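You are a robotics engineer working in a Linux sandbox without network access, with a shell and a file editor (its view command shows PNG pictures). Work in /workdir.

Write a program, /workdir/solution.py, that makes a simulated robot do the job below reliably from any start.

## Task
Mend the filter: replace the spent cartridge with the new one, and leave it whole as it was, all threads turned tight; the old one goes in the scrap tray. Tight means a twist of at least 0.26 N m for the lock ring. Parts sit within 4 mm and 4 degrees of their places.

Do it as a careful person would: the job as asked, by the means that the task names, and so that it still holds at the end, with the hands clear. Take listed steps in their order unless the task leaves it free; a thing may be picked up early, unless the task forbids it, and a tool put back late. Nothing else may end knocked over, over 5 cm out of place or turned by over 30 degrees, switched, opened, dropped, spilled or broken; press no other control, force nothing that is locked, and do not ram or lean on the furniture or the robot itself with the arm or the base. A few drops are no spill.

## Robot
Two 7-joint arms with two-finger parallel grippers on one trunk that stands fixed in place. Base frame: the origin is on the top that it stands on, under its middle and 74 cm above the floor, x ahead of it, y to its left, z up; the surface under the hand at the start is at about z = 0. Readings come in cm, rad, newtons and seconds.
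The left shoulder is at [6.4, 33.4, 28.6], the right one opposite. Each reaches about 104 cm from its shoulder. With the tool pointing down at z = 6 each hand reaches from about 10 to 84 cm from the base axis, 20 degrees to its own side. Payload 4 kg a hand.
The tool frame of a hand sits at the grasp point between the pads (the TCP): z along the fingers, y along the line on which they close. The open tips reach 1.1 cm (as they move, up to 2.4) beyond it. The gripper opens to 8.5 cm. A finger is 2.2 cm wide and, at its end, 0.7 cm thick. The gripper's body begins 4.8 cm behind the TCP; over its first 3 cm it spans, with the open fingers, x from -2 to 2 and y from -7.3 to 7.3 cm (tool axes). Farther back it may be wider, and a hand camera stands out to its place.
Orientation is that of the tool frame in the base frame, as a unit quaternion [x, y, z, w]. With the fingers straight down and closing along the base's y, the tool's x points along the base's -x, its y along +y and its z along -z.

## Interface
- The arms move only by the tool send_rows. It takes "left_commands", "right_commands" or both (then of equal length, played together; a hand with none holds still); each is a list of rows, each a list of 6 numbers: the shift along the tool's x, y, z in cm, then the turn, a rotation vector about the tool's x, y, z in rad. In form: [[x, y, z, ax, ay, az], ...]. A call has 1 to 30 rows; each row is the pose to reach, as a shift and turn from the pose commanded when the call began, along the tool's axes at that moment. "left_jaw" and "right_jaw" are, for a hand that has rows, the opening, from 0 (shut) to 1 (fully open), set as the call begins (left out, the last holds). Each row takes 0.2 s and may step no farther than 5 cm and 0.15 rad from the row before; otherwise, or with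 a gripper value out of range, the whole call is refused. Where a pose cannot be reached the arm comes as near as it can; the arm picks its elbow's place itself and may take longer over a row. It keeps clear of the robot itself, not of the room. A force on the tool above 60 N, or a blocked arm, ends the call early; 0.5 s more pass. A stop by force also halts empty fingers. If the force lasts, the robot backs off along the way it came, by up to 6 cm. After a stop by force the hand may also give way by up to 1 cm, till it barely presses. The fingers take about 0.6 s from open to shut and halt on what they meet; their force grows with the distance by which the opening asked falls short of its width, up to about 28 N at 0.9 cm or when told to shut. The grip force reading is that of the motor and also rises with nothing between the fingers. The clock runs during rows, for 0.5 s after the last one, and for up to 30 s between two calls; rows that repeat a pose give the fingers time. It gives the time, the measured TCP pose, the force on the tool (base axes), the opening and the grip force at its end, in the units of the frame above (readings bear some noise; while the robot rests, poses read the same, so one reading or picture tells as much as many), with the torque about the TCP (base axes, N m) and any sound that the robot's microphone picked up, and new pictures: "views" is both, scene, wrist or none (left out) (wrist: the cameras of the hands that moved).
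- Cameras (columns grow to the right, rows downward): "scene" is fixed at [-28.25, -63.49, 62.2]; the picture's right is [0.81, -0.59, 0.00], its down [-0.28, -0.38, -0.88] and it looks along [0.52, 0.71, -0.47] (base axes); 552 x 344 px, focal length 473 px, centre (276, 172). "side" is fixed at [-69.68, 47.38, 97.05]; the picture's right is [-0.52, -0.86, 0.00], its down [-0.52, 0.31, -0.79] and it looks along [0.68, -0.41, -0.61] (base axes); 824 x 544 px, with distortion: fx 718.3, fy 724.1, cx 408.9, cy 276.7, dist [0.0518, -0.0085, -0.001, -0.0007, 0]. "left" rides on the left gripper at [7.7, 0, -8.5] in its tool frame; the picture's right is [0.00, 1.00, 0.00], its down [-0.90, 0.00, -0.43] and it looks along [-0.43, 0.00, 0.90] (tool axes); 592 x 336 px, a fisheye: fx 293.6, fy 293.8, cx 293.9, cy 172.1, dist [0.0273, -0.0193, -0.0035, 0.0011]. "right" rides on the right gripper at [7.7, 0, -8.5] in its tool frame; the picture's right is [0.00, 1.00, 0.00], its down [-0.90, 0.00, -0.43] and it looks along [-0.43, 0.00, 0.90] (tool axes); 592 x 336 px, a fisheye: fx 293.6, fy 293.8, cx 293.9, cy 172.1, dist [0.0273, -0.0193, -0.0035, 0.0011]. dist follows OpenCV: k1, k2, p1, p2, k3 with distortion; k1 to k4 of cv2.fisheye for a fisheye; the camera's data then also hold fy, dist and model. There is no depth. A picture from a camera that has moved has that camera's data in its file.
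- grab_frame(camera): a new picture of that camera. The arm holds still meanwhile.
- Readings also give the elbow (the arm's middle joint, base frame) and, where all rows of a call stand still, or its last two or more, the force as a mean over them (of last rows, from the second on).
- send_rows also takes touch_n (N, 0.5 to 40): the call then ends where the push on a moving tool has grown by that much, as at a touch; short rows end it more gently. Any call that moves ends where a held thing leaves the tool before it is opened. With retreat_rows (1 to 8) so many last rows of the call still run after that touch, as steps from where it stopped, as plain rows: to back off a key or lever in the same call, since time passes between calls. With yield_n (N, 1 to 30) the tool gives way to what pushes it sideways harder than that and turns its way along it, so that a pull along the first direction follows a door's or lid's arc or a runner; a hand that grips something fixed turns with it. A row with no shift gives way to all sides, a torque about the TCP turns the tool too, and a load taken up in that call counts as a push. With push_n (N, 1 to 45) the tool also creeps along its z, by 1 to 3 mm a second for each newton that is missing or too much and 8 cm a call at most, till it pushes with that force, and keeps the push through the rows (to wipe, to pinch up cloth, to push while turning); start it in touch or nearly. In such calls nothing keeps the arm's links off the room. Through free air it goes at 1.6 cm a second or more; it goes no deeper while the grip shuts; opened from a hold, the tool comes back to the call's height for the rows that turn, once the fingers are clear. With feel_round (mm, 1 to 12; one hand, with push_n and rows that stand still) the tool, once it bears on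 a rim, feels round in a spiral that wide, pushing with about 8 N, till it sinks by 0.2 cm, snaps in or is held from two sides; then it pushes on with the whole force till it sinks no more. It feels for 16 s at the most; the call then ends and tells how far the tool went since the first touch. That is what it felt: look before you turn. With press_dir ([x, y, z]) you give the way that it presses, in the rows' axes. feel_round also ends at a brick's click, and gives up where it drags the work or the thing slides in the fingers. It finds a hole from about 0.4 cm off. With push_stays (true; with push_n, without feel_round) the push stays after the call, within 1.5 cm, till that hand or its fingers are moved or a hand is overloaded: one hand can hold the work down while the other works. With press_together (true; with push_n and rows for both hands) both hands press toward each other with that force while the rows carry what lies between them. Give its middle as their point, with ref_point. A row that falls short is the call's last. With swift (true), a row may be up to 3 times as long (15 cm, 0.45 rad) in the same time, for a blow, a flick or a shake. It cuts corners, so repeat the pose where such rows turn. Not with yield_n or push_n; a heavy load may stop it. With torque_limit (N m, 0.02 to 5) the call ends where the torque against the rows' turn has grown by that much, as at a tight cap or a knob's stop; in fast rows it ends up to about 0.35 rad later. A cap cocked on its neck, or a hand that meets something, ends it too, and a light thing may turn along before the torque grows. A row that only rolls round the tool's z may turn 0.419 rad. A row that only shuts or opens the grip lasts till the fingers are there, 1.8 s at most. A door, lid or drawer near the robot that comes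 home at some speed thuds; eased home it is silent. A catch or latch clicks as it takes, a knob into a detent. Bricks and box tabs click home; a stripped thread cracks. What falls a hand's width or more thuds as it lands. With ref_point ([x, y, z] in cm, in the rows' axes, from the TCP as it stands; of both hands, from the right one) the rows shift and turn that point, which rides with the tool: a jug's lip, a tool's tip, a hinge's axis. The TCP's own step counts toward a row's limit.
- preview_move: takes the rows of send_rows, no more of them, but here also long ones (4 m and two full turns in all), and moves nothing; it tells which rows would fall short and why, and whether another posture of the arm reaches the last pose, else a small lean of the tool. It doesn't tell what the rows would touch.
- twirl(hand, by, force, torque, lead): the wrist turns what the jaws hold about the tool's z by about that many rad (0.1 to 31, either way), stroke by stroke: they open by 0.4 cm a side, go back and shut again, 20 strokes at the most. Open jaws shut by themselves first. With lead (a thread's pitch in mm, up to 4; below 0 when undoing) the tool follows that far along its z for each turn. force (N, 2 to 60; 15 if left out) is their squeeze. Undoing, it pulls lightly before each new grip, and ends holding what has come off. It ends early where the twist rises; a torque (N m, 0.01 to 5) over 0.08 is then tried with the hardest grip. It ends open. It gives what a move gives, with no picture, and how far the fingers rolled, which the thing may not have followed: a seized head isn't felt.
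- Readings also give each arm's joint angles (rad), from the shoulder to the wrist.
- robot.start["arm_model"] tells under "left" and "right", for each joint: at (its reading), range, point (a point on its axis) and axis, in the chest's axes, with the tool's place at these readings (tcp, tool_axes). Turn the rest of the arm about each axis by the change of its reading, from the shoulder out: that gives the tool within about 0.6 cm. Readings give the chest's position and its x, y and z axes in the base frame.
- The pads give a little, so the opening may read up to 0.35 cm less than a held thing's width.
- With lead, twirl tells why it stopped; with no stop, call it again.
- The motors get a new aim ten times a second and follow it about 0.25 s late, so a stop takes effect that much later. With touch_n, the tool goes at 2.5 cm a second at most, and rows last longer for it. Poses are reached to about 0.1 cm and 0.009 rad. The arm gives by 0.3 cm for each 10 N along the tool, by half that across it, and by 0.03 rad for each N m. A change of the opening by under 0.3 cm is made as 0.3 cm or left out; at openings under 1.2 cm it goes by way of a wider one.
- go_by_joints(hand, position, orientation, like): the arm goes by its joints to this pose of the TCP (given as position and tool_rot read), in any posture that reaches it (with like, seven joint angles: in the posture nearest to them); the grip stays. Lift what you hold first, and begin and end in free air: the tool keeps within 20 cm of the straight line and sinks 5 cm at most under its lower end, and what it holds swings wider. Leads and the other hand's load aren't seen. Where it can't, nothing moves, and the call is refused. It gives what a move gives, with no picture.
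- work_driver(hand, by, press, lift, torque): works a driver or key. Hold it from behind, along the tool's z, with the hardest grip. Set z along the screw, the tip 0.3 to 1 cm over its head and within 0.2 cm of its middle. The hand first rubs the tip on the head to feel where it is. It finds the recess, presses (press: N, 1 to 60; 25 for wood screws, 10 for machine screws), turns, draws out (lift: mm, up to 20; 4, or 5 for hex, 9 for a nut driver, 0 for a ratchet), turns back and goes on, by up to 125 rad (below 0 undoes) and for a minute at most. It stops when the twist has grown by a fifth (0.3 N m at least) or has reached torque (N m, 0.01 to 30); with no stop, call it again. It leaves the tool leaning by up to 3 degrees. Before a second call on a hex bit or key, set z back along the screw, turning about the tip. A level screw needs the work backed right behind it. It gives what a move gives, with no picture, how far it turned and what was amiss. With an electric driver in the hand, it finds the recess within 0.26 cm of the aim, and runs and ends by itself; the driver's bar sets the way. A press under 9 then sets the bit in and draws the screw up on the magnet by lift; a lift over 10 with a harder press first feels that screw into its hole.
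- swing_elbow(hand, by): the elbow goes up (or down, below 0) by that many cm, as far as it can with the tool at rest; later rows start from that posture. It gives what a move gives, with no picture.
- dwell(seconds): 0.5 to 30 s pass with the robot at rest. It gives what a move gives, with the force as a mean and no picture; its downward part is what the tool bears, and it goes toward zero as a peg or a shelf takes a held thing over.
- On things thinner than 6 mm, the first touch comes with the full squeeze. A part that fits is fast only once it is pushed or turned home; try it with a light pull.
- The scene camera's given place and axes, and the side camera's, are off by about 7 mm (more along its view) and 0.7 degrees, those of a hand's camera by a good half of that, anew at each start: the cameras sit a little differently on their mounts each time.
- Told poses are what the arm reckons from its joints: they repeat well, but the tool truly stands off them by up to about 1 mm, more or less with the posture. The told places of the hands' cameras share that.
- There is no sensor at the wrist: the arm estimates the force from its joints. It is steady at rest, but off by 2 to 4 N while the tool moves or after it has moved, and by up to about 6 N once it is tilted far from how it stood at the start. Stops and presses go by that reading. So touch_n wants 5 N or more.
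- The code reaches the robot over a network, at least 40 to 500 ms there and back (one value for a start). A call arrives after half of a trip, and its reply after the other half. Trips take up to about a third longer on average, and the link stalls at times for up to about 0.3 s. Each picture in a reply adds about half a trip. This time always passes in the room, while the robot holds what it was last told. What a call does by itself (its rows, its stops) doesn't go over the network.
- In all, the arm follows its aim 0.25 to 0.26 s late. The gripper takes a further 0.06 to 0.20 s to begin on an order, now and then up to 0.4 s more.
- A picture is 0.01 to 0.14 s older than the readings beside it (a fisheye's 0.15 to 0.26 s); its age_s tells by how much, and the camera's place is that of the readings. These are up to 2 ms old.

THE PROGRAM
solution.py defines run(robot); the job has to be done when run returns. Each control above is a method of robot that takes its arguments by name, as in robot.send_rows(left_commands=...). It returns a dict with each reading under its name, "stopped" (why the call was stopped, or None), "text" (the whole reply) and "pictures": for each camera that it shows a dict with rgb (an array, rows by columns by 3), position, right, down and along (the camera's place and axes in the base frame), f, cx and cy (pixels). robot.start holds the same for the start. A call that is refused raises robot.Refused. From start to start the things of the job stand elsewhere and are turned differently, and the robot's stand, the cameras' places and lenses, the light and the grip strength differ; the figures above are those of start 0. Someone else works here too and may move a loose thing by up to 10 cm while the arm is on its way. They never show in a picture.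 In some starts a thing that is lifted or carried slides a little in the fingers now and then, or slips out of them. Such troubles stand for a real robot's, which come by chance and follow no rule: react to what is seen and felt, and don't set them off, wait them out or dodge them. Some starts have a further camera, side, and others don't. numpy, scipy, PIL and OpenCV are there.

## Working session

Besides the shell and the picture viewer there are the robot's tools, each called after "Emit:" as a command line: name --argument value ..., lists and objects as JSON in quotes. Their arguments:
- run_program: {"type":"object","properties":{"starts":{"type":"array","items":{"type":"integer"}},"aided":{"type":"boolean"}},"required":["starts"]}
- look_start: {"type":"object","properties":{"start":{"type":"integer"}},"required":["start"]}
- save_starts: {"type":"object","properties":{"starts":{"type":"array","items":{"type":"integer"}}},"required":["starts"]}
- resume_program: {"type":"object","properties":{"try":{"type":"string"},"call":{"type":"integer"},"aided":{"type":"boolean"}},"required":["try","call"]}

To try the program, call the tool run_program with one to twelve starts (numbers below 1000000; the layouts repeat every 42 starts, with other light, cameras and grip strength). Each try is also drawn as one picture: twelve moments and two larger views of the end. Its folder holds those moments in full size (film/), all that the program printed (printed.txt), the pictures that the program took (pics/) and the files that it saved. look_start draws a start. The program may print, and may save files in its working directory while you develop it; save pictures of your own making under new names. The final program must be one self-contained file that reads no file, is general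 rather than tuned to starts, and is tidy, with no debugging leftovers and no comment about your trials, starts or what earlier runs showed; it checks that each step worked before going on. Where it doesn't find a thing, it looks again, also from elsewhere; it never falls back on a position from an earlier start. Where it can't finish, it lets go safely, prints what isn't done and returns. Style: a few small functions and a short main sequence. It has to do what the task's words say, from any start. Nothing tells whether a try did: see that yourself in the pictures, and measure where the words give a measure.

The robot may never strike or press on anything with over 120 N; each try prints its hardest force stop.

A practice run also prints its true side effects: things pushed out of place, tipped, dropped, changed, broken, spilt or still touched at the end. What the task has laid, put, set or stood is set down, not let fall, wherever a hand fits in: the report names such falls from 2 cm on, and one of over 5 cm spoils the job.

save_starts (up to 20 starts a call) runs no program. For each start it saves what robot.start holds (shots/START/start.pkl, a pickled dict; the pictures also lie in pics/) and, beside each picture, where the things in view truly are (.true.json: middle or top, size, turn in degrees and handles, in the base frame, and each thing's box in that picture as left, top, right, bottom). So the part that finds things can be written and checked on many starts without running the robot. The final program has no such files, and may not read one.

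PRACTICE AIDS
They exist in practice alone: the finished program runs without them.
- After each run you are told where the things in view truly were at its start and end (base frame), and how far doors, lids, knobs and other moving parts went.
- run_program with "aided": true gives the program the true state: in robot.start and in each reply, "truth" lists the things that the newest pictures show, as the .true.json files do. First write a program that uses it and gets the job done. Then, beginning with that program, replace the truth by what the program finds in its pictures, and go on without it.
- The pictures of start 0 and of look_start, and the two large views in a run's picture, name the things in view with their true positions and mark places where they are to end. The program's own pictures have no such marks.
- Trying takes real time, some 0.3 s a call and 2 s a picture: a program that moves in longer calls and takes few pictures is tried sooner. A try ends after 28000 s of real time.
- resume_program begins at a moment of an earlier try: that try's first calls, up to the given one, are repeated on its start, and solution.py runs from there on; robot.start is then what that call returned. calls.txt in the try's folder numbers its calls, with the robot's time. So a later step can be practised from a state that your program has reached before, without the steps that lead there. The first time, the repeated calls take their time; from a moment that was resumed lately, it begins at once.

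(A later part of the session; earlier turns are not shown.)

```bash
cd /workdir; mkdir -p v; cat > mont.py <<'E'
import sys,cv2,numpy as np
def mont(files,out,cols=2,scale=1.0,crop=None):
    ims=[]
    for f in files:
        im=cv2.imread(f)
        if crop: im=im[crop[1]:crop[3],crop[0]:crop[2]]
        im=cv2.resize(im,None,fx=scale,fy=scale,interpolation=cv2.INTER_CUBIC if scale>1 else cv2.INTER_AREA)
        cv2.putText(im,f[-28:],(3,12),0,0.4,(0,255,255),1)
        ims.append(im)
    h=max(i.shape[0] for i in ims); w=max(i.shape[1] for i in ims)
    rows=(len(ims)+cols-1)//cols
    M=np.zeros((rows*h,cols*w,3),np.uint8)
    for k,i in enumerate(ims): M[k//cols*h:k//cols*h+i.shape[0],k%cols*w:k%cols*w+i.shape[1]]=i
    cv2.imwrite(out,M)
if __name__=='__main__':
    out=sys.argv[1]; cols=int(sys.argv[2]); scale=float(sys.argv[3])
    a=sys.argv[4:]; crop=None
    if a[0].startswith('crop='): crop=list(map(int,a[0][5:].split(','))); a=a[1:]
    mont(a,out,cols,scale,crop)
E
python3 mont.py v/a.png 3 0.7 $(for s in 1 2 5 11 28 29 33 35 9; do echo shots/$s/pics/000_side.png; done)
python3 mont.py v/b.png 3 1 $(for s in 1 2 5 11 28 29 33 35 9; do echo shots/$s/pics/000_scene.png; done)
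python3 - <<'E'
import pickle
for s in range(0,44):
    d=pickle.load(open(f'shots/{s}/start.pkl','rb'))
    print(s,d['left_position'],d['right_position'],d['left_tool_rot'],d['right_tool_rot'],d['chest position'],d['pictures']['scene']['position'],d['pictures']['side']['position'],d['pictures']['right']['f'],d['pictures']['right']['rgb'].shape)
E
```

```text
0 [31.37, 20.72, 40.31] [37.19, -6.03, 42.53] [0.0, 1.0, -0.001, -0.001] [0.0, 1.0, 0.0, 0.001] [-0.01, 0.0, 28.57] [-28.25 -63.49  62.2 ] [-69.68  47.38  97.05] 293.6 (336, 592, 3)
1 [31.46, 20.66, 39.48] [36.29, -9.98, 37.01] [-0.001, 1.0, 0.0, -0.001] [0.0, 1.0, -0.001, 0.0] [0.01, -0.02, 28.57] [-21.52  44.48  85.18] [-46.85 -82.19  89.23] 293.6 (336, 592, 3)
2 [44.35, 31.39, 37.91] [36.86, -7.43, 36.25] [0.0, 1.0, 0.0, 0.001] [0.0, 1.0, 0.0, 0.0] [-0.02, -0.01, 28.6] [-14.77 -46.56  73.35] [-10.92  20.71  97.61] 293.6 (336, 592, 3)
3 [41.85, 19.05, 34.44] [36.05, -10.69, 38.65] [0.0, 1.0, 0.0, 0.0] [0.0, 1.0, 0.0, 0.0] [0.02, -0.01, 28.57] [-35.48  38.11  74.67] [-82.49  73.69 121.02] 293.6 (336, 592, 3)
4 [30.12, 22.45, 40.66] [45.47, -6.95, 41.25] [-0.001, 1.0, -0.002, -0.001] [0.0, 1.0, 0.0, 0.0] [0.0, 0.0, 28.59] [-26.43 -42.97  75.01] [-64.55 -85.68 123.46] 293.6 (336, 592, 3)
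5 [32.3, 19.32, 38.8] [36.35, -9.7, 43.55] [0.0, 1.0, 0.0, 0.0] [0.0, 1.0, 0.0, 0.0] [-0.0, 0.01, 28.57] [-39.33  48.96  70.12] [-80.89  93.67 113.68] 293.6 (336, 592, 3)
6 [38.82, 24.74, 37.03] [36.44, -9.22, 38.06] [0.0, 1.0, 0.0, 0.001] [0.0, 1.0, 0.0, 0.0] [-0.0, -0.0, 28.57] [-22.45 -47.54  72.07] [-12.42  17.2   96.49] 293.6 (336, 592, 3)
7 [32.12, 19.54, 40.08] [35.71, -11.87, 42.78] [0.0, 1.0, 0.0, 0.0] [0.0, 1.0, 0.0, 0.0] [0.01, 0.01, 28.59] [-51.18 -41.09 113.23] [-20.61  40.48  85.72] 293.6 (336, 592, 3)
8 [38.66, 24.93, 34.85] [36.26, -9.88, 36.77] [0.0, 1.0, 0.0, 0.0] [-0.001, 1.0, 0.0, 0.0] [0.0, -0.01, 28.58] [-62.02  67.57  80.32] [ -74.22 -101.12  100.27] 293.6 (336, 592, 3)
9 [33.75, 16.56, 39.99] [35.9, -11.14, 43.5] [0.0, 1.0, 0.0, 0.001] [-0.001, 1.0, 0.0, 0.0] [-0.0, -0.0, 28.58] [-10.23  -1.88  79.37] [22.44 57.53 75.37] 293.6 (336, 592, 3)
10 [40.45, 21.94, 39.55] [36.26, -9.76, 43.77] [0.0, 1.0, 0.0, 0.0] [0.0, 1.0, 0.0, -0.001] [-0.01, 0.01, 28.57] [-41.17  40.76 115.01] [-89.76  75.27 107.81] 293.6 (336, 592, 3)
11 [29.31, 23.63, 43.88] [37.22, -5.52, 35.64] [0.0, 1.0, 0.0, 0.0] [0.0, 1.0, 0.001, 0.001] [0.01, 0.02, 28.59] [-27.28 -43.69  66.04] [ -91.93 -123.73  137.02] 293.6 (336, 592, 3)
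12 [32.3, 19.24, 44.92] [36.2, -10.17, 41.96] [0.0, 1.0, 0.0, 0.0] [0.0, 1.0, 0.0, 0.0] [-0.0, -0.01, 28.57] [-15.38 -39.2   82.  ] [22.44 52.82 81.94] 293.6 (336, 592, 3)
13 [40.82, 21.23, 38.42] [36.68, -8.35, 43.15] [-0.001, 1.0, 0.001, 0.001] [0.0, 1.0, 0.0, 0.0] [0.01, -0.0, 28.6] [-23.85 -36.36  81.93] [-55.63 -69.98 141.1 ] 293.6 (336, 592, 3)
14 [40.91, 21.0, 37.18] [36.91, -7.5, 41.83] [0.0, 1.0, 0.0, 0.001] [-0.001, 1.0, 0.001, 0.0] [-0.0, -0.01, 28.58] [ 46.89 -34.58  85.15] [-72.34  64.88  54.86] 293.6 (336, 592, 3)
15 [45.37, 30.05, 37.3] [36.71, -8.2, 37.64] [-0.002, 1.0, 0.002, 0.001] [0.0, 1.0, 0.0, 0.001] [-0.01, -0.0, 28.58] [-16.94 -34.94  82.57] [ 46.76 -45.69  77.76] 293.6 (336, 592, 3)
16 [31.36, 20.87, 40.46] [36.45, -9.28, 35.61] [0.0, 1.0, 0.001, 0.0] [0.001, 1.0, 0.001, 0.0] [-0.01, -0.0, 28.58] [-28.24 -45.46  74.92] [-23.97  12.42 129.99] 293.6 (336, 592, 3)
17 [38.76, 24.77, 35.02] [45.59, -6.32, 37.94] [0.0, 1.0, 0.0, 0.0] [0.001, 1.0, 0.0, 0.0] [0.01, -0.01, 28.56] [-59.66 -89.68 124.14] [-23.21 -46.06  75.23] 293.6 (336, 592, 3)
18 [28.87, 24.11, 42.23] [37.41, -4.2, 34.92] [-0.001, 1.0, 0.0, 0.0] [-0.001, 1.0, 0.0, 0.0] [0.02, -0.01, 28.59] [-42.61 -68.28 101.11] [ 51.42 -74.23 106.73] 293.6 (336, 592, 3)
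19 [41.32, 35.34, 41.81] [36.81, -7.8, 42.24] [-0.001, 1.0, 0.0, 0.001] [0.0, 1.0, 0.0, 0.0] [0.0, -0.02, 28.61] [-15.6  -36.28  90.3 ] [-52.78 -91.1  130.6 ] 293.6 (336, 592, 3)
20 [31.15, 21.1, 41.55] [36.0, -11.19, 44.37] [-0.001, 1.0, 0.0, 0.0] [0.001, 1.0, 0.0, 0.001] [-0.01, -0.0, 28.57] [-21.53  47.61  78.71] [48.49 58.79 67.36] 293.6 (336, 592, 3)
21 [41.86, 34.74, 39.51] [37.25, -5.39, 34.33] [0.0, 1.0, 0.001, 0.001] [0.0, 1.0, 0.0, 0.0] [-0.0, -0.02, 28.58] [ -60.6  -100.17  125.92] [-25.05  63.29  78.68] 293.6 (336, 592, 3)
22 [30.97, 21.44, 43.72] [37.08, -6.07, 40.44] [-0.001, 1.0, -0.001, 0.001] [-0.002, 1.0, 0.0, -0.001] [0.01, 0.0, 28.58] [-25.14  44.35  80.77] [ -43.29 -103.15  122.61] 293.6 (336, 592, 3)
23 [36.13, 28.43, 38.13] [36.82, -7.86, 32.16] [0.0, 1.0, 0.0, 0.0] [-0.001, 1.0, 0.0, 0.001] [-0.01, -0.01, 28.58] [-29.41  39.93  86.51] [-26.49 -36.    86.53] 293.6 (336, 592, 3)
24 [32.85, 18.43, 43.69] [36.08, -10.51, 38.84] [-0.001, 1.0, 0.0, 0.0] [0.0, 1.0, -0.001, 0.001] [0.01, -0.0, 28.58] [30.4  63.54 68.61] [-11.22 -11.14  95.15] 293.6 (336, 592, 3)
25 [30.66, 21.82, 41.83] [36.98, -6.98, 41.02] [0.0, 1.0, 0.0, 0.001] [0.0, 1.0, 0.0, 0.0] [0.01, -0.01, 28.58] [-39.63 -41.69  60.23] [-31.33  51.1   66.02] 293.6 (336, 592, 3)
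26 [38.21, 25.63, 38.06] [36.92, -7.25, 41.26] [0.001, 1.0, 0.001, 0.002] [0.0, 1.0, 0.0, 0.0] [-0.01, 0.0, 28.58] [-18.49  42.42  84.82] [-44.23  76.45 146.86] 293.6 (336, 592, 3)
27 [32.51, 18.94, 43.97] [36.04, -10.71, 39.56] [0.0, 1.0, 0.001, 0.0] [0.0, 1.0, -0.001, 0.0] [0.01, -0.0, 28.6] [-31.   -28.57  76.71] [-74.73 -59.21 129.38] 293.6 (336, 592, 3)
28 [46.11, 28.89, 36.72] [35.97, -11.02, 41.29] [-0.002, 1.0, 0.0, 0.001] [0.0, 1.0, 0.0, 0.0] [-0.01, -0.01, 28.58] [-37.95 -52.57  77.24] [ 7.77 73.75 77.24] 293.6 (336, 592, 3)
29 [35.76, 28.9, 35.12] [45.42, -7.12, 42.67] [-0.001, 1.0, 0.0, 0.0] [0.0, 1.0, 0.0, 0.0] [0.0, 0.0, 28.59] [-10.59   2.72  79.36] [-21.27 -43.42  80.35] 293.6 (336, 592, 3)
30 [32.39, 19.15, 42.88] [35.79, -11.66, 36.88] [0.0, 1.0, 0.0, 0.0] [0.0, 1.0, 0.0, 0.001] [0.01, -0.01, 28.56] [21.98 67.04 60.92] [-7.02  1.6  96.79] 293.6 (336, 592, 3)
31 [39.12, 24.25, 36.48] [43.97, -13.45, 34.32] [-0.002, 1.0, -0.001, 0.001] [-0.001, 1.0, 0.0, 0.0] [0.01, -0.0, 28.59] [ -5.59 -40.76  88.23] [-9.91 36.05 88.23] 293.6 (336, 592, 3)
32 [39.98, 22.74, 36.32] [36.46, -9.26, 35.64] [0.0, 1.0, 0.0, 0.0] [0.0, 1.0, -0.001, 0.001] [-0.0, 0.01, 28.59] [-28.71 -37.4   69.89] [-71.7  -78.15 115.89] 293.6 (336, 592, 3)
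33 [32.42, 18.99, 42.85] [36.22, -10.22, 42.3] [-0.001, 1.0, 0.0, -0.001] [0.001, 1.0, 0.001, 0.001] [0.02, -0.01, 28.58] [-36.46 -28.34  86.47] [-101.25  -77.92  105.42] 293.6 (336, 592, 3)
34 [30.69, 21.77, 40.07] [36.89, -6.99, 39.98] [-0.001, 1.0, 0.0, 0.0] [-0.001, 1.0, 0.0, 0.0] [0.02, 0.0, 28.58] [-29.17  30.8   87.88] [-67.84  57.06 146.53] 293.6 (336, 592, 3)
35 [31.54, 20.42, 44.65] [36.43, -9.52, 39.74] [0.0, 1.0, 0.0, -0.001] [0.001, 1.0, -0.001, 0.0] [-0.0, 0.02, 28.59] [-77.76  81.67  39.46] [-25.18 -40.68  85.49] 293.6 (336, 592, 3)
36 [40.43, 21.94, 37.29] [45.27, -8.06, 32.21] [0.0, 1.0, 0.0, 0.001] [-0.002, 1.0, 0.001, 0.001] [-0.01, 0.01, 28.59] [-24.04 -38.01  77.86] [36.04 59.21 74.28] 293.6 (336, 592, 3)
37 [33.16, 17.78, 44.37] [36.84, -7.52, 36.45] [0.0, 1.0, 0.0, 0.0] [0.0, 1.0, 0.0, 0.0] [0.02, -0.02, 28.58] [-48.47 -77.41  85.06] [ -95.68 -136.86  133.41] 293.6 (336, 592, 3)
38 [31.93, 19.86, 40.25] [36.37, -9.56, 42.74] [0.001, 1.0, 0.0, 0.0] [0.001, 1.0, 0.0, 0.001] [-0.0, 0.0, 28.59] [-33.64 -36.08  76.5 ] [ 50.48 -39.93  76.44] 293.6 (336, 592, 3)
39 [37.02, 27.26, 37.77] [35.54, -12.33, 42.19] [-0.001, 1.0, 0.0, 0.0] [0.0, 1.0, 0.0, 0.0] [0.0, 0.01, 28.57] [ -51.01 -107.69  119.31] [ 18.08  93.11 100.22] 293.6 (336, 592, 3)
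40 [31.41, 20.72, 40.02] [36.9, -7.1, 41.28] [0.0, 1.0, 0.0, 0.0] [0.0, 1.0, 0.0, 0.0] [-0.0, 0.01, 28.59] [-18.71  46.25  81.95] [-19.42 -39.71  81.93] 293.6 (336, 592, 3)
41 [33.46, 17.2, 43.16] [36.26, -9.96, 36.76] [-0.001, 1.0, 0.001, -0.001] [0.0, 1.0, 0.0, 0.0] [0.0, 0.0, 28.6] [-14.93  41.83  83.85] [-16.37 -44.65  83.91] 293.6 (336, 592, 3)
42 [30.44, 22.14, 40.67] [36.62, -8.36, 35.68] [-0.001, 1.0, 0.0, 0.0] [-0.001, 1.0, 0.0, 0.0] [-0.01, -0.0, 28.58] [-34.02  41.66  80.88] [-12.56 -56.26  80.91] 293.6 (336, 592, 3)
43 [31.66, 20.3, 41.01] [36.87, -7.92, 39.51] [0.0, 1.0, 0.0, 0.0] [0.0, 1.0, 0.0, 0.0] [0.0, 0.01, 28.57] [-41.2  -82.14  93.18] [-25.69  46.21  81.33] 293.6 (336, 592, 3)
```

View /workdir/v/a.png

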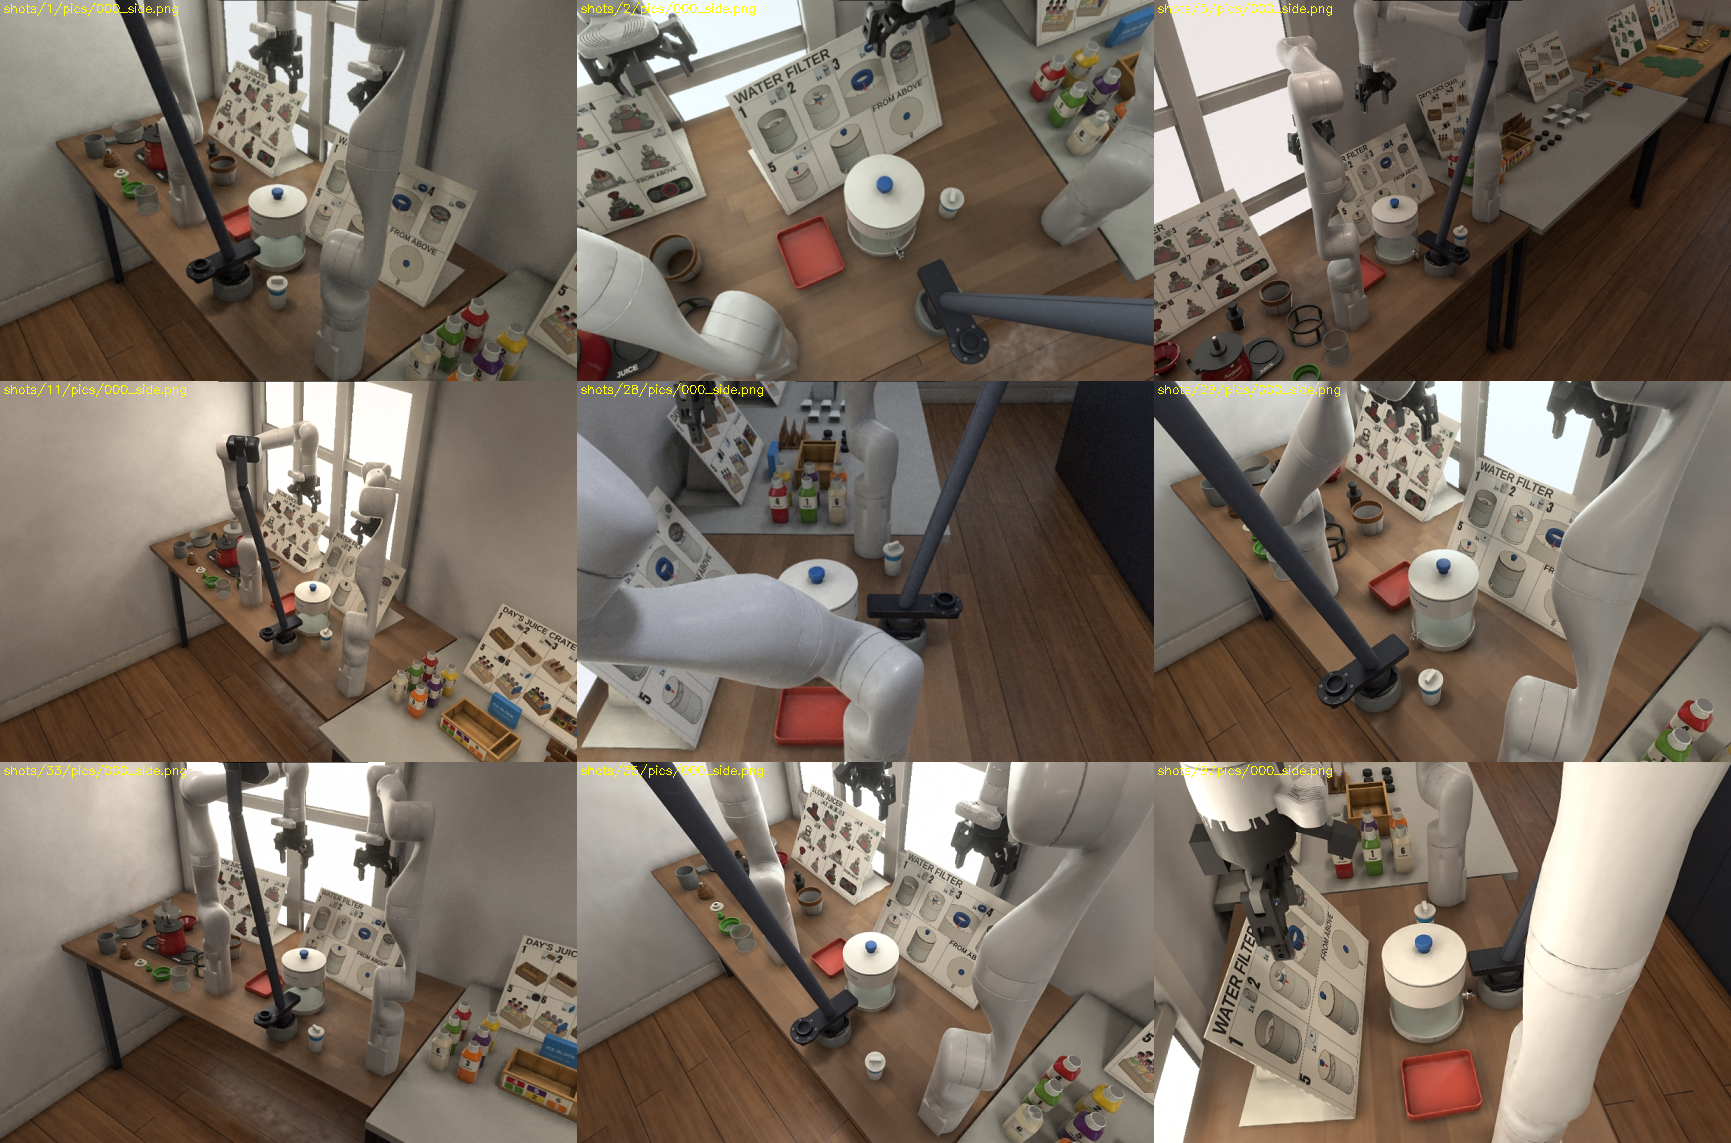

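View /workdir/v/b.png

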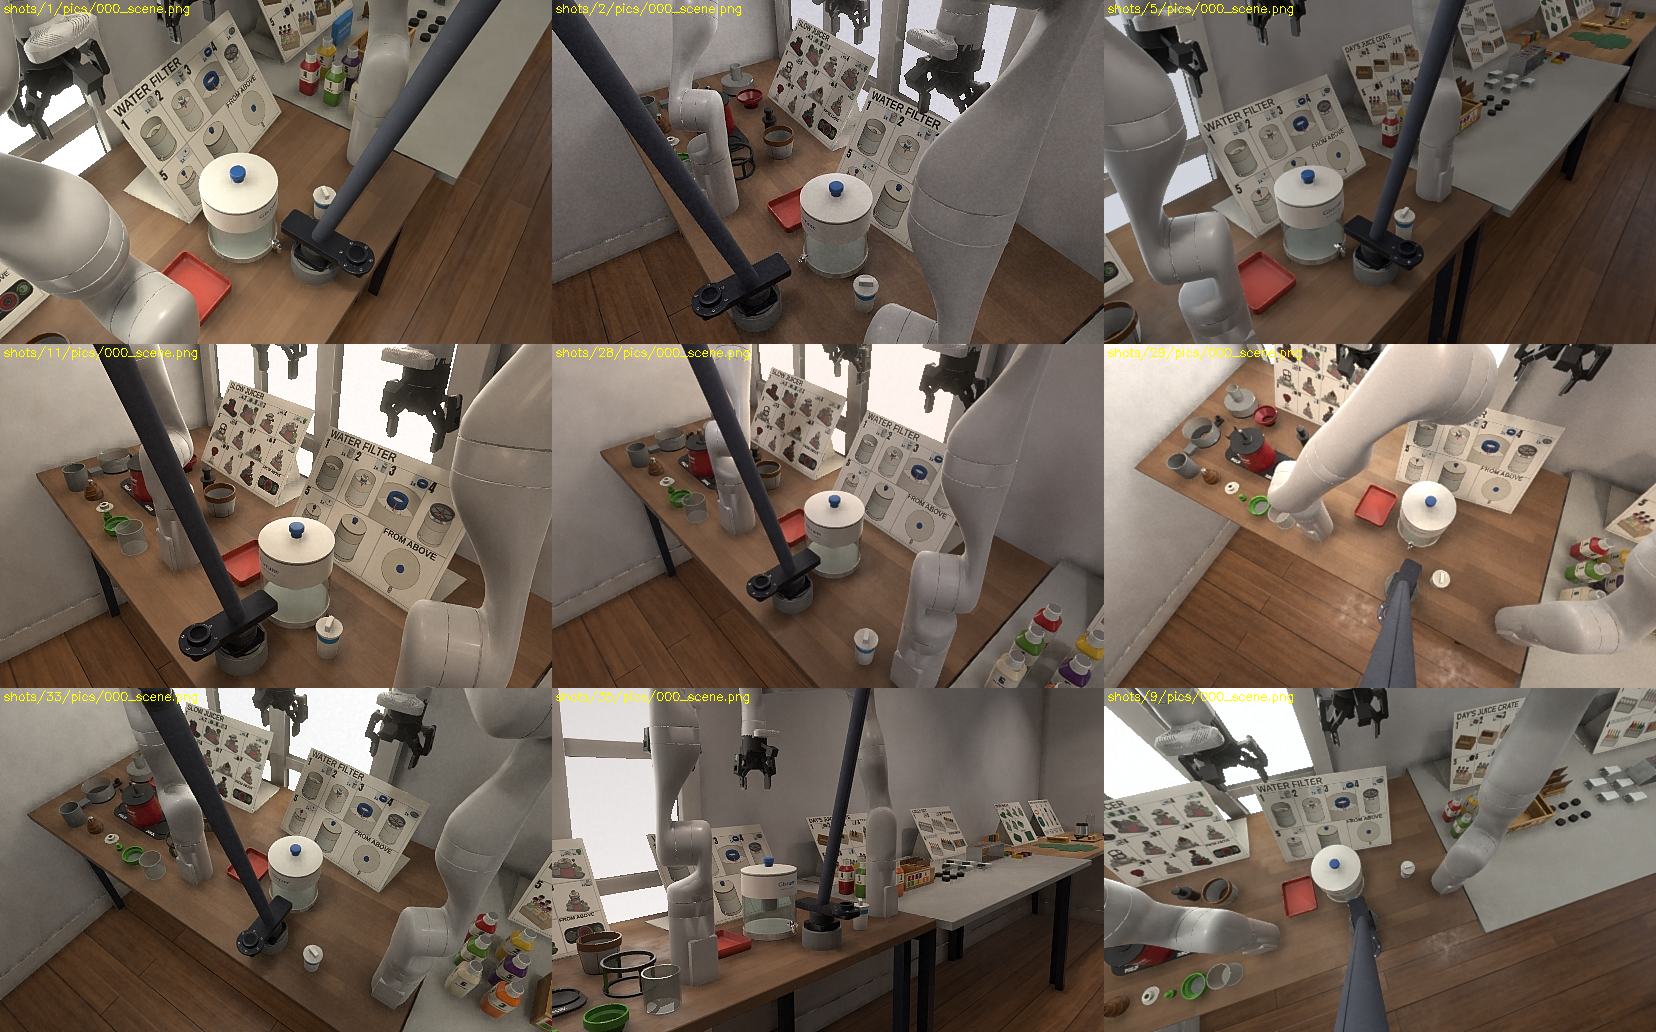

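```bash
cd /workdir; python3 mont.py v/a.png 1 3.5 crop=190,10,560,330 shots/2/pics/000_side.png; python3 mont.py v/b.png 3 1 $(for s in 2 6 15 16 24 30 31 12 20; do echo shots/$s/pics/000_right.png; done)
```

```text
(no output)
```

View /workdir/v/a.png

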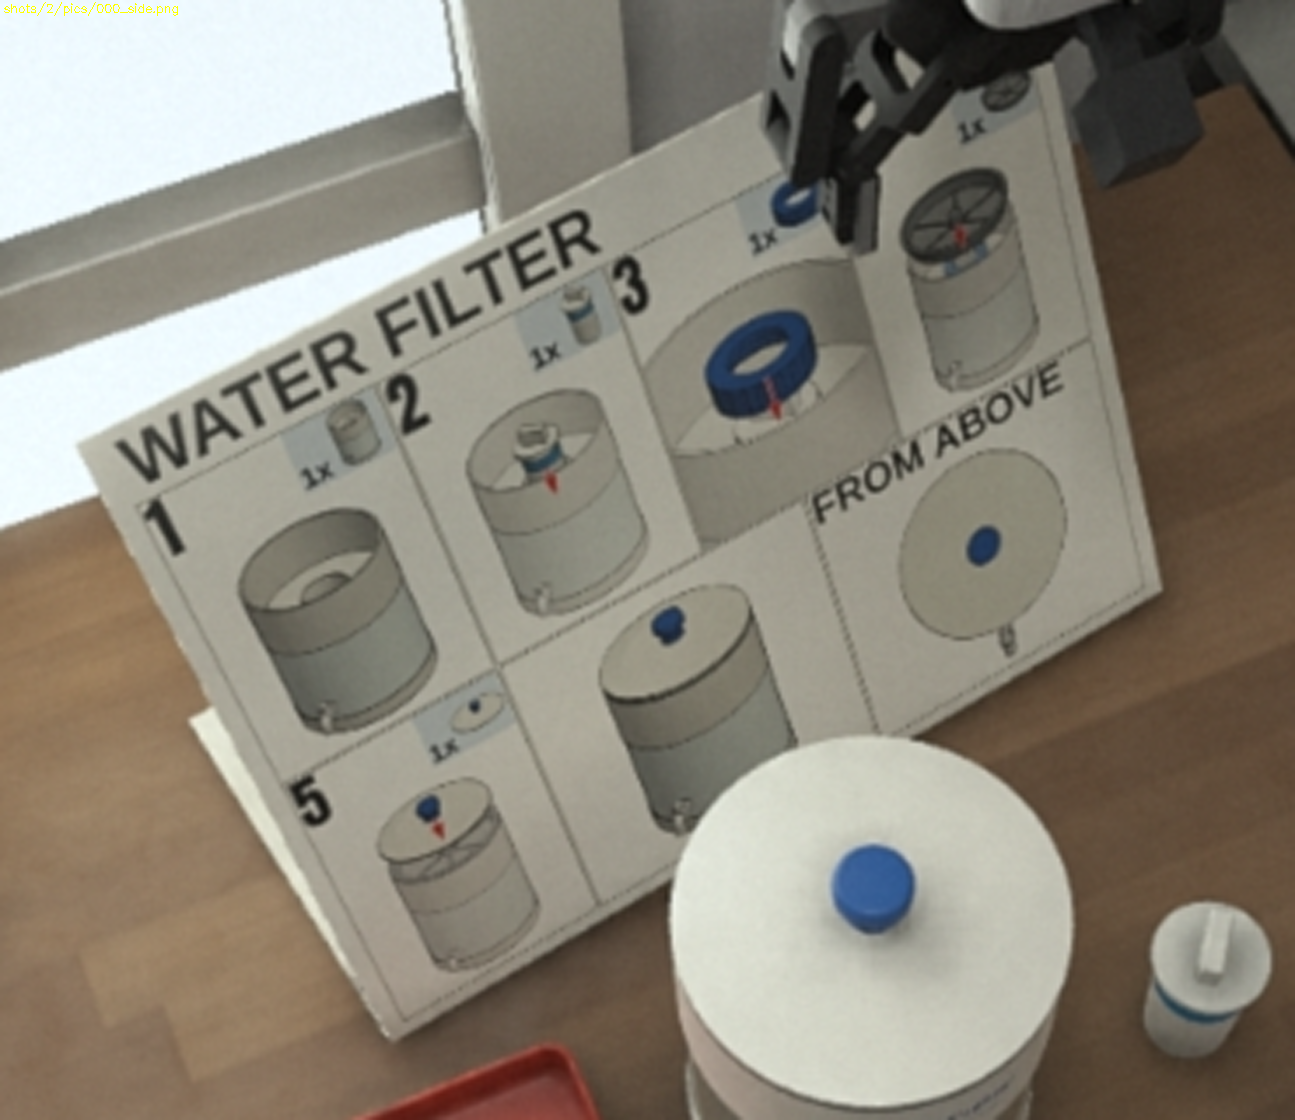

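View /workdir/v/b.png

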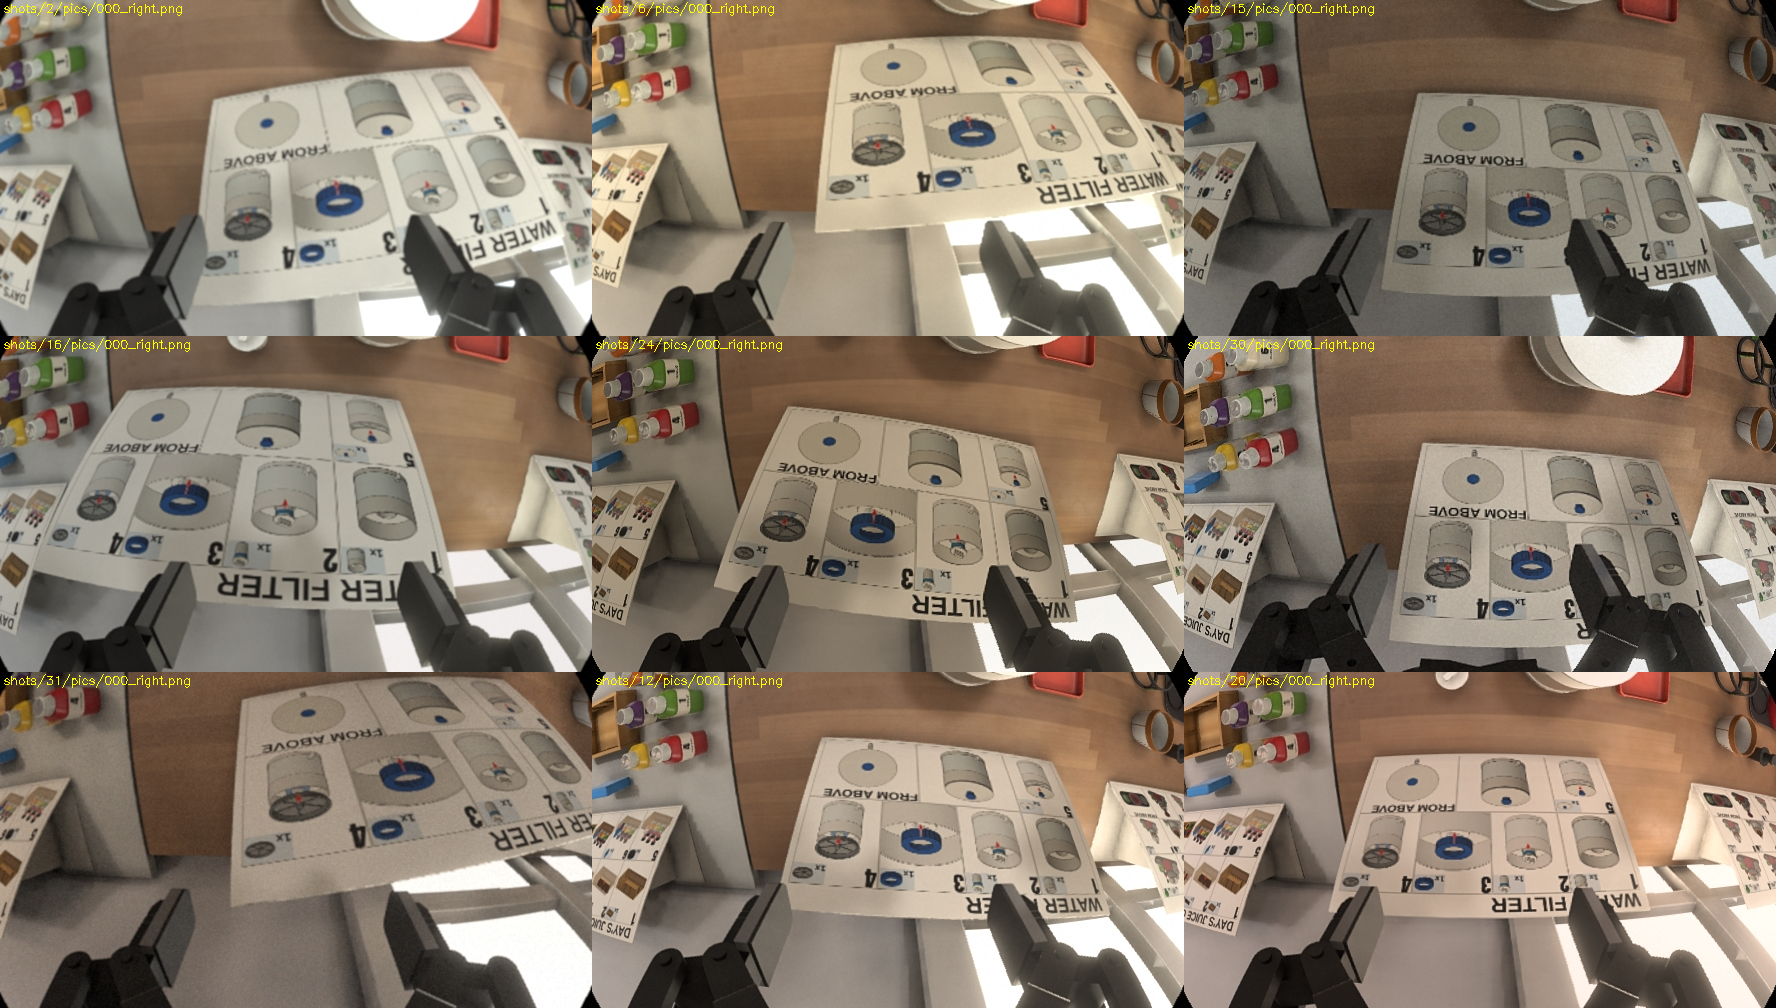

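```bash
cd /workdir; cat > lib0.py <<'E'
import numpy as np, cv2, pickle
from scipy.spatial.transform import Rotation as Rot
DOWN = Rot.from_quat([0, 1, 0, 0])
def down(yaw=0.0, pitch=0.0):
    return Rot.from_euler('z', yaw, degrees=True) * DOWN * Rot.from_euler('y', pitch, degrees=True)
class Hand:
    def __init__(s, robot, name):
        s.robot, s.name, s.r = robot, name, robot.start
    @property
    def p(s): return np.array(s.r[s.name + '_position'], float)
    @property
    def R(s): return Rot.from_quat(s.r[s.name + '_tool_rot'])
    @property
    def F(s): return np.array(s.r[s.name + '_contact_force'], float)
    @property
    def T(s): return np.array(s.r[s.name + '_torque'], float)
    @property
    def w(s): return s.r[s.name + '_width']
    def log(s, tag=''):
        r = s.r; n = s.name
        print(tag, n, 't', r['time'], 'p', r[n + '_position'], 'yaw %.1f' % (s.R * DOWN.inv()).as_euler('zyx', degrees=True)[0], 'F', r[n + '_contact_force'], 'T', r[n + '_torque'], 'w', r[n + '_width'], 'g', r[n + '_finger_force'], 'q', r[n + '_joint angles'], 'stop', r['stopped'])
        extra = [l for l in r['text'].split('\n') if not l.startswith(('time', 'left_', 'right_', 'chest'))]
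        if extra: print('     ', extra)
    def send(s, rows, jaw=None, **kw):
        kw[s.name + '_commands'] = [list(map(float, r)) for r in rows]
        if jaw is not None: kw[s.name + '_jaw'] = float(np.clip(jaw / 8.5, 0, 1))
        s.r = s.robot.send_rows(**kw)
        return s.r
    def move(s, p=None, R=None, step=3.0, jaw=None, hold=0, turn=0.14, **kw):
        p = s.p if p is None else np.array(p, float)
        R = s.R if R is None else R
        while True:
            d = s.R.inv().apply(p - s.p); a = (s.R.inv() * R).as_rotvec()
            n = int(max(1, np.ceil(np.linalg.norm(d) / step), np.ceil(np.linalg.norm(a) / turn)))
            rows = [np.r_[d, a] * (i + 1) / n for i in range(n)] + [np.r_[d, a]] * hold
            s.send(rows[:30], jaw, **kw)
            if len(rows) <= 30 or s.r['stopped']: return s.r
    def grip(s, w):
        return s.send([[0] * 6] * 3, w)
    def look(s, tag=None):
        r = s.robot.grab_frame(camera=s.name)
        pic = r['pictures'][s.name]
        if tag:
            cv2.imwrite(tag + '.png', pic['rgb'][..., ::-1])
            pickle.dump({'pic': pic, 'p': s.p, 'q': s.R.as_quat(), 'truth': r.get('truth'), 'w': s.w}, open(tag + '.pkl', 'wb'))
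        return r
E
cat > e1.py <<'E'
def run(robot):
    R = Hand(robot, 'right'); L = Hand(robot, 'left')
    T = {t['name']: t for t in robot.start['truth']} if isinstance(robot.start['truth'], list) else robot.start['truth']
    print(robot.start['truth'])
    c = np.array([21.5, 3.0, 0])
    R.move(c + [0, -8, 45], down()); R.log()
    r = R.look('a0'); print(r.keys()); print(r['text'])
    R.move(c + [0, -8, 45], down(0, 25)); R.log(); R.look('a1')
    R.move(c + [0, 0, 28], down()); R.log(); R.look('a2')
    R.move(c + [0, 0, 20.0], down(), step=1, jaw=6, touch_n=10); R.log(); R.look('a3')
    R.grip(0); R.log()
    R.move(c + [0, 0, 24.0], step=0.5); R.log()
    R.move(c + [0, 0, 32.0], step=2); R.log()
    R.move(c + [3, -22, 32.0], step=2); R.log(); R.look('a4')
    L.r = R.r
    L.move(c + [0, 0, 36], down()); L.log(); L.look('a5')
    L.move(c + [0, 0, 26], down()); L.log(); L.look('a6')
    L.move(c + [0, 0, 21.5], down()); L.log(); L.look('a7')
    L.move(c + [7.7, 0, 24], down()); L.log(); L.look('a8')
    L.move(c + [0, 5, 36], down()); L.log()
    robot.grab_frame(camera='side')
E
cat lib0.py e1.py > solution.py
```

```text
(no output)
```

Emit:
run_program --starts '[2]' --aided true

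```text
start 2: the program ran to its end; ended at 31 s after 23 calls; force stops 0; side effects: wf lid is still touched; picture: runs/004_start2/film.png
truly, at the start (base frame, cm): new cartridge middle [18.5, -11.5, 4.3], turned -39.0 degrees; grit sieve middle [21.5, 3.0, 16.6], turned -90.0 degrees; filter lid middle [21.5, 3.0, 18.9], turned -90.0 degrees; scrap top [21.5, 19.5, 0.4], turned -90.0 degrees; leaflet middle [44.3, 1.8, 13.3], turned -81.0 degrees; water filter middle [20.0, 3.0, 8.6], turned -90.0 degrees; strainer basket middle [30.0, 44.5, 3.7], turned -90.0 degrees; leaflet middle [52.8, 57.0, 13.3], turned -90.0 degrees; pusher middle [33.0, 56.0, 4.5], turned -90.0 degrees
truly, at the end (base frame, cm): new cartridge middle [18.5, -11.5, 4.3], turned -39.0 degrees; grit sieve middle [21.5, 3.0, 16.6], turned -90.0 degrees; filter lid middle [24.4, -18.9, 29.9], turned -90.0 degrees; scrap top [21.5, 19.5, 0.4], turned -90.0 degrees; water filter middle [20.0, 3.0, 8.6], turned -90.0 degrees; leaflet middle [44.3, 1.8, 13.3], turned -81.0 degrees; scrap tray middle [21.5, 19.5, 1.3], turned -90.0 degrees; juice bottle middle [20.5, -46.5, 6.4], turned -90.0 degrees; juice bottle middle [28.5, -46.5, 6.4], turned -90.0 degrees; juice bottle middle [36.5, -46.5, 6.4], turned -90.0 degrees; juice bottle middle [20.5, -55.0, 6.4], turned -90.0 degrees; juice bottle middle [28.5, -55.0, 6.4], turned -90.0 degrees
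 -0.431, 1.672, 0.113, 1.234, 1.862] stop None
      ["right joints allow a turn about the tool's z of: [5.236, -2.269]"]
 right t 10.4 p [21.56, 3.01, 20.34] yaw 0.0 F [-0.7, -0.9, 11.7] T [-0.51, -0.11, -0.07] w 6.08 g 2.3 q [0.869, 0.344, -0.382, 1.827, 0.148, 1.0, 1.831] stop None
      ["right joints allow a turn about the tool's z of: [5.76, -2.269]"]
 right t 12.8 p [21.57, 3.08, 20.94] yaw 0.0 F [1.0, -0.3, 21.7] T [-0.93, 0.03, -0.14] w 2.95 g 40.1 q [0.873, 0.333, -0.382, 1.82, 0.154, 1.011, 1.824] stop None
      ["right joints allow a turn about the tool's z of: [5.76, -2.269]"]
 right t 14.8 p [21.48, 2.86, 23.07] yaw 0.0 F [-1.5, -0.7, 0.9] T [-0.13, -0.29, -0.26] w 2.95 g 40.8 q [0.86, 0.304, -0.394, 1.785, 0.138, 1.077, 1.84] stop None
      ["right joints allow a turn about the tool's z of: [5.236, -2.269]"]
 right t 16.5 p [21.58, 3.01, 31.99] yaw 0.0 F [0.6, -1.0, -0.2] T [0.09, 0.01, -0.4] w 2.95 g 40.9 q [0.836, 0.229, -0.415, 1.578, 0.099, 1.353, 1.878] stop None
      ["right joints allow a turn about the tool's z of: [5.061, -1.222]"]
 right t 19.6 p [24.41, -19.02, 31.98] yaw -0.3 F [-0.3, -1.1, 1.7] T [0.21, -0.11, -0.14] w 2.95 g 41.0 q [0.485, -0.178, -0.131, 1.974, -0.019, 1.344, 2.525] stop None
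      ["right joints allow a turn about the tool's z of: [6.283, -0.524]"]
 left t 23.2 p [21.52, 3.0, 35.99] yaw 0.1 F [-0.9, 1.3, 0.0] T [-0.23, -0.09, 0.12] w 8.52 g 0.0 q [0.021, 0.26, -1.349, 1.599, 0.258, 1.491, 1.754] stop None
      ["left joints allow a turn about the tool's z of: [2.094, -5.061]"]
 left t 25.0 p [21.45, 2.94, 26.01] yaw 0.0 F [-1.4, -0.1, -0.7] T [-0.05, -0.27, 0.08] w 8.52 g 0.0 q [0.122, 0.353, -1.255, 1.855, 0.356, 1.194, 1.648] stop None
      ["left joints allow a turn about the tool's z of: [2.269, -5.061]"]
 left t 26.4 p [21.48, 2.99, 21.52] yaw -0.0 F [0.0, 1.3, 0.9] T [-0.21, -0.06, 0.08] w 8.52 g 0.1 q [0.201, 0.408, -1.182, 1.953, 0.435, 1.065, 1.571] stop None
      ["left joints allow a turn about the tool's z of: [2.443, -5.061]"]
 left t 27.9 p [29.35, 2.99, 23.99] yaw 0.0 F [-0.7, 0.0, -0.6] T [0.01, -0.26, 0.06] w 8.52 g 0.1 q [0.094, 0.478, -1.161, 1.785, 0.469, 1.19, 1.747] stop None
      ["left joints allow a turn about the tool's z of: [2.094, -5.236]"]
 left t 30.2 p [21.42, 7.95, 35.98] yaw -0.1 F [0.1, 0.7, 0.2] T [-0.08, -0.04, 0.01] w 8.52 g 0.0 q [-0.539, 0.169, -1.726, 1.705, 0.169, 1.464, 1.936] stop None
      ["left joints allow a turn about the tool's z of: [2.094, -5.061]"]
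```

```bash
cd /workdir; ls runs/004_start2 runs/004_start2/*/; head -c 2500 runs/004_start2/printed.txt; cd runs/004_start2; python3 ../../mont.py ../../v/a.png 3 1 a?.png
```

```text
runs/004_start2:
a0.pkl
a0.png
a1.pkl
a1.png
a2.pkl
a2.png
a3.pkl
a3.png
a4.pkl
a4.png
a5.pkl
a5.png
a6.pkl
a6.png
a7.pkl
a7.png
a8.pkl
a8.png
calls.txt
film
film.png
pics
printed.txt
solution.py

runs/004_start2/film/:
00_0s.png
01_6s.png
02_6s.png
03_13s.png
04_13s.png
05_20s.png
06_20s.png
07_25s.png
08_25s.png
09_30s.png
10_30s.png
11_31s.png

runs/004_start2/pics/:
000_left.json
000_left.png
000_right.json
000_right.png
000_scene.json
000_scene.png
000_side.json
000_side.png
002_right.json
002_right.png
004_right.json
004_right.png
007_right.json
007_right.png
009_right.json
009_right.png
016_right.json
016_right.png
018_left.json
018_left.png
021_left.json
021_left.png
023_left.json
023_left.png
025_left.json
025_left.png
028_side.json
028_side.png
[{'name': 'new cartridge', 'centre': [18.5, -11.5, 4.3], 'size': [4.9, 4.9, 8.6], 'yaw': -39.0, 'tilt': 0, 'foot_top_z': [0.0, 8.6]}, {'name': 'grit sieve', 'centre': [21.5, 3.0, 16.6], 'size': [14.8, 14.8, 2.0], 'yaw': -90.0, 'tilt': 0, 'foot_top_z': [15.6, 17.6]}, {'name': 'filter lid', 'centre': [21.5, 3.0, 18.9], 'size': [14.8, 14.8, 4.0], 'yaw': -90.0, 'tilt': 0, 'foot_top_z': [16.9, 20.9]}, {'name': 'scrap', 'top': [21.5, 19.5, 0.4], 'size': [10.4, 12.4], 'yaw': -90.0}, {'name': 'leaflet', 'centre': [44.3, 1.8, 13.3], 'size': [42.0, 19.3, 26.5], 'yaw': -81.0, 'tilt': 0, 'foot_top_z': [0.0, 26.5]}, {'name': 'water filter', 'centre': [20.0, 3.0, 8.6], 'size': [14.8, 17.8, 17.2], 'yaw': -90.0, 'tilt': 0, 'foot_top_z': [0.0, 17.2]}, {'name': 'strainer basket', 'centre': [30.0, 44.5, 3.7], 'size': [9.0, 8.8, 7.3], 'yaw': -90.0, 'tilt':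 0, 'foot_top_z': [0.0, 7.3]}, {'name': 'leaflet', 'centre': [52.8, 57.0, 13.3], 'size': [42.0, 19.3, 26.5], 'yaw': -90.0, 'tilt': 0, 'foot_top_z': [0.0, 26.5]}, {'name': 'pusher', 'centre': [33.0, 56.0, 4.5], 'size': [4.7, 4.7, 9.0], 'yaw': -90.0, 'tilt': 0, 'foot_top_z': [0.0, 9.0]}]
 right t 2.0 p [21.47, -5.07, 45.05] yaw 0.0 F [1.0, 0.5, 0.6] T [-0.12, 0.22, -0.14] w 8.52 g 0.0 q [0.66, 0.037, -0.422, 1.365, 0.017, 1.742, 2.065] stop None
      ["right joints allow a turn about the tool's z of: [5.061, -0.873]"]
dict_keys(['stopped', 'text', 'taken', 'truth', 'pictures'])
taken
 right t 3.8 p [21.52, -4.95, 45.07] yaw -0.0 F [0.2, -1.7, -0.3] T [0.14, -0.18, -0.01] w 8.52 g 0.0 q [0.515, 0.23, -0.349, 1.244, -0.274, 1.957, 2.208] stop None
      ["right joints allow a turn about the tool's z of: [5.411, -0.873]"]
 right t 6.2 p [21.46, 3.03, 27.89] yaw 0.1 F [0.0, -1.8, 2.5] T [0.03, 0.06, -0.06] w 8.52 g 0.1 q [0.826, 0.264, -0.431, 1.672, 0.113, 1.234, 1.862] stop None
      ["right joints allow a turn about the tool's z of: [5.236, -2.269]"]
 right t 10.4 p [21.56, 3.01, 20.34] yaw 0.0 F [-0.7, -0.9, 11.7] T [-0.51, -0.11, -0.07] w 6.08 g 2.3 q [0.869, 0.344, -0.382, 1.827, 0.148, 1.0, 1.831] stop None
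      ["right joints allow a turn about the tool's z of: [5.76, -2.269]"]
 right t 12.8 p [21.57, 3.08, 20.94] yaw 0.0 F [1.0, -0.3, 21.7] T [-0.93, 0.03, -0.14] w 2.95 g 40.1 q [0.873, 0.333, -0.382, 1.82, 0.154, 1.011, 1.824] stop None
      ["right joints allow a turn about the tool's z of: [5.76, -2.269]"]
 right t 14.8 p [21.48, 2.86, 23.07] yaw 0.0 F [-1.5, -0.7, 0.9] T [-0.13, -0.29, -0.26] w 2.95 g 40.8 q [0.86
```

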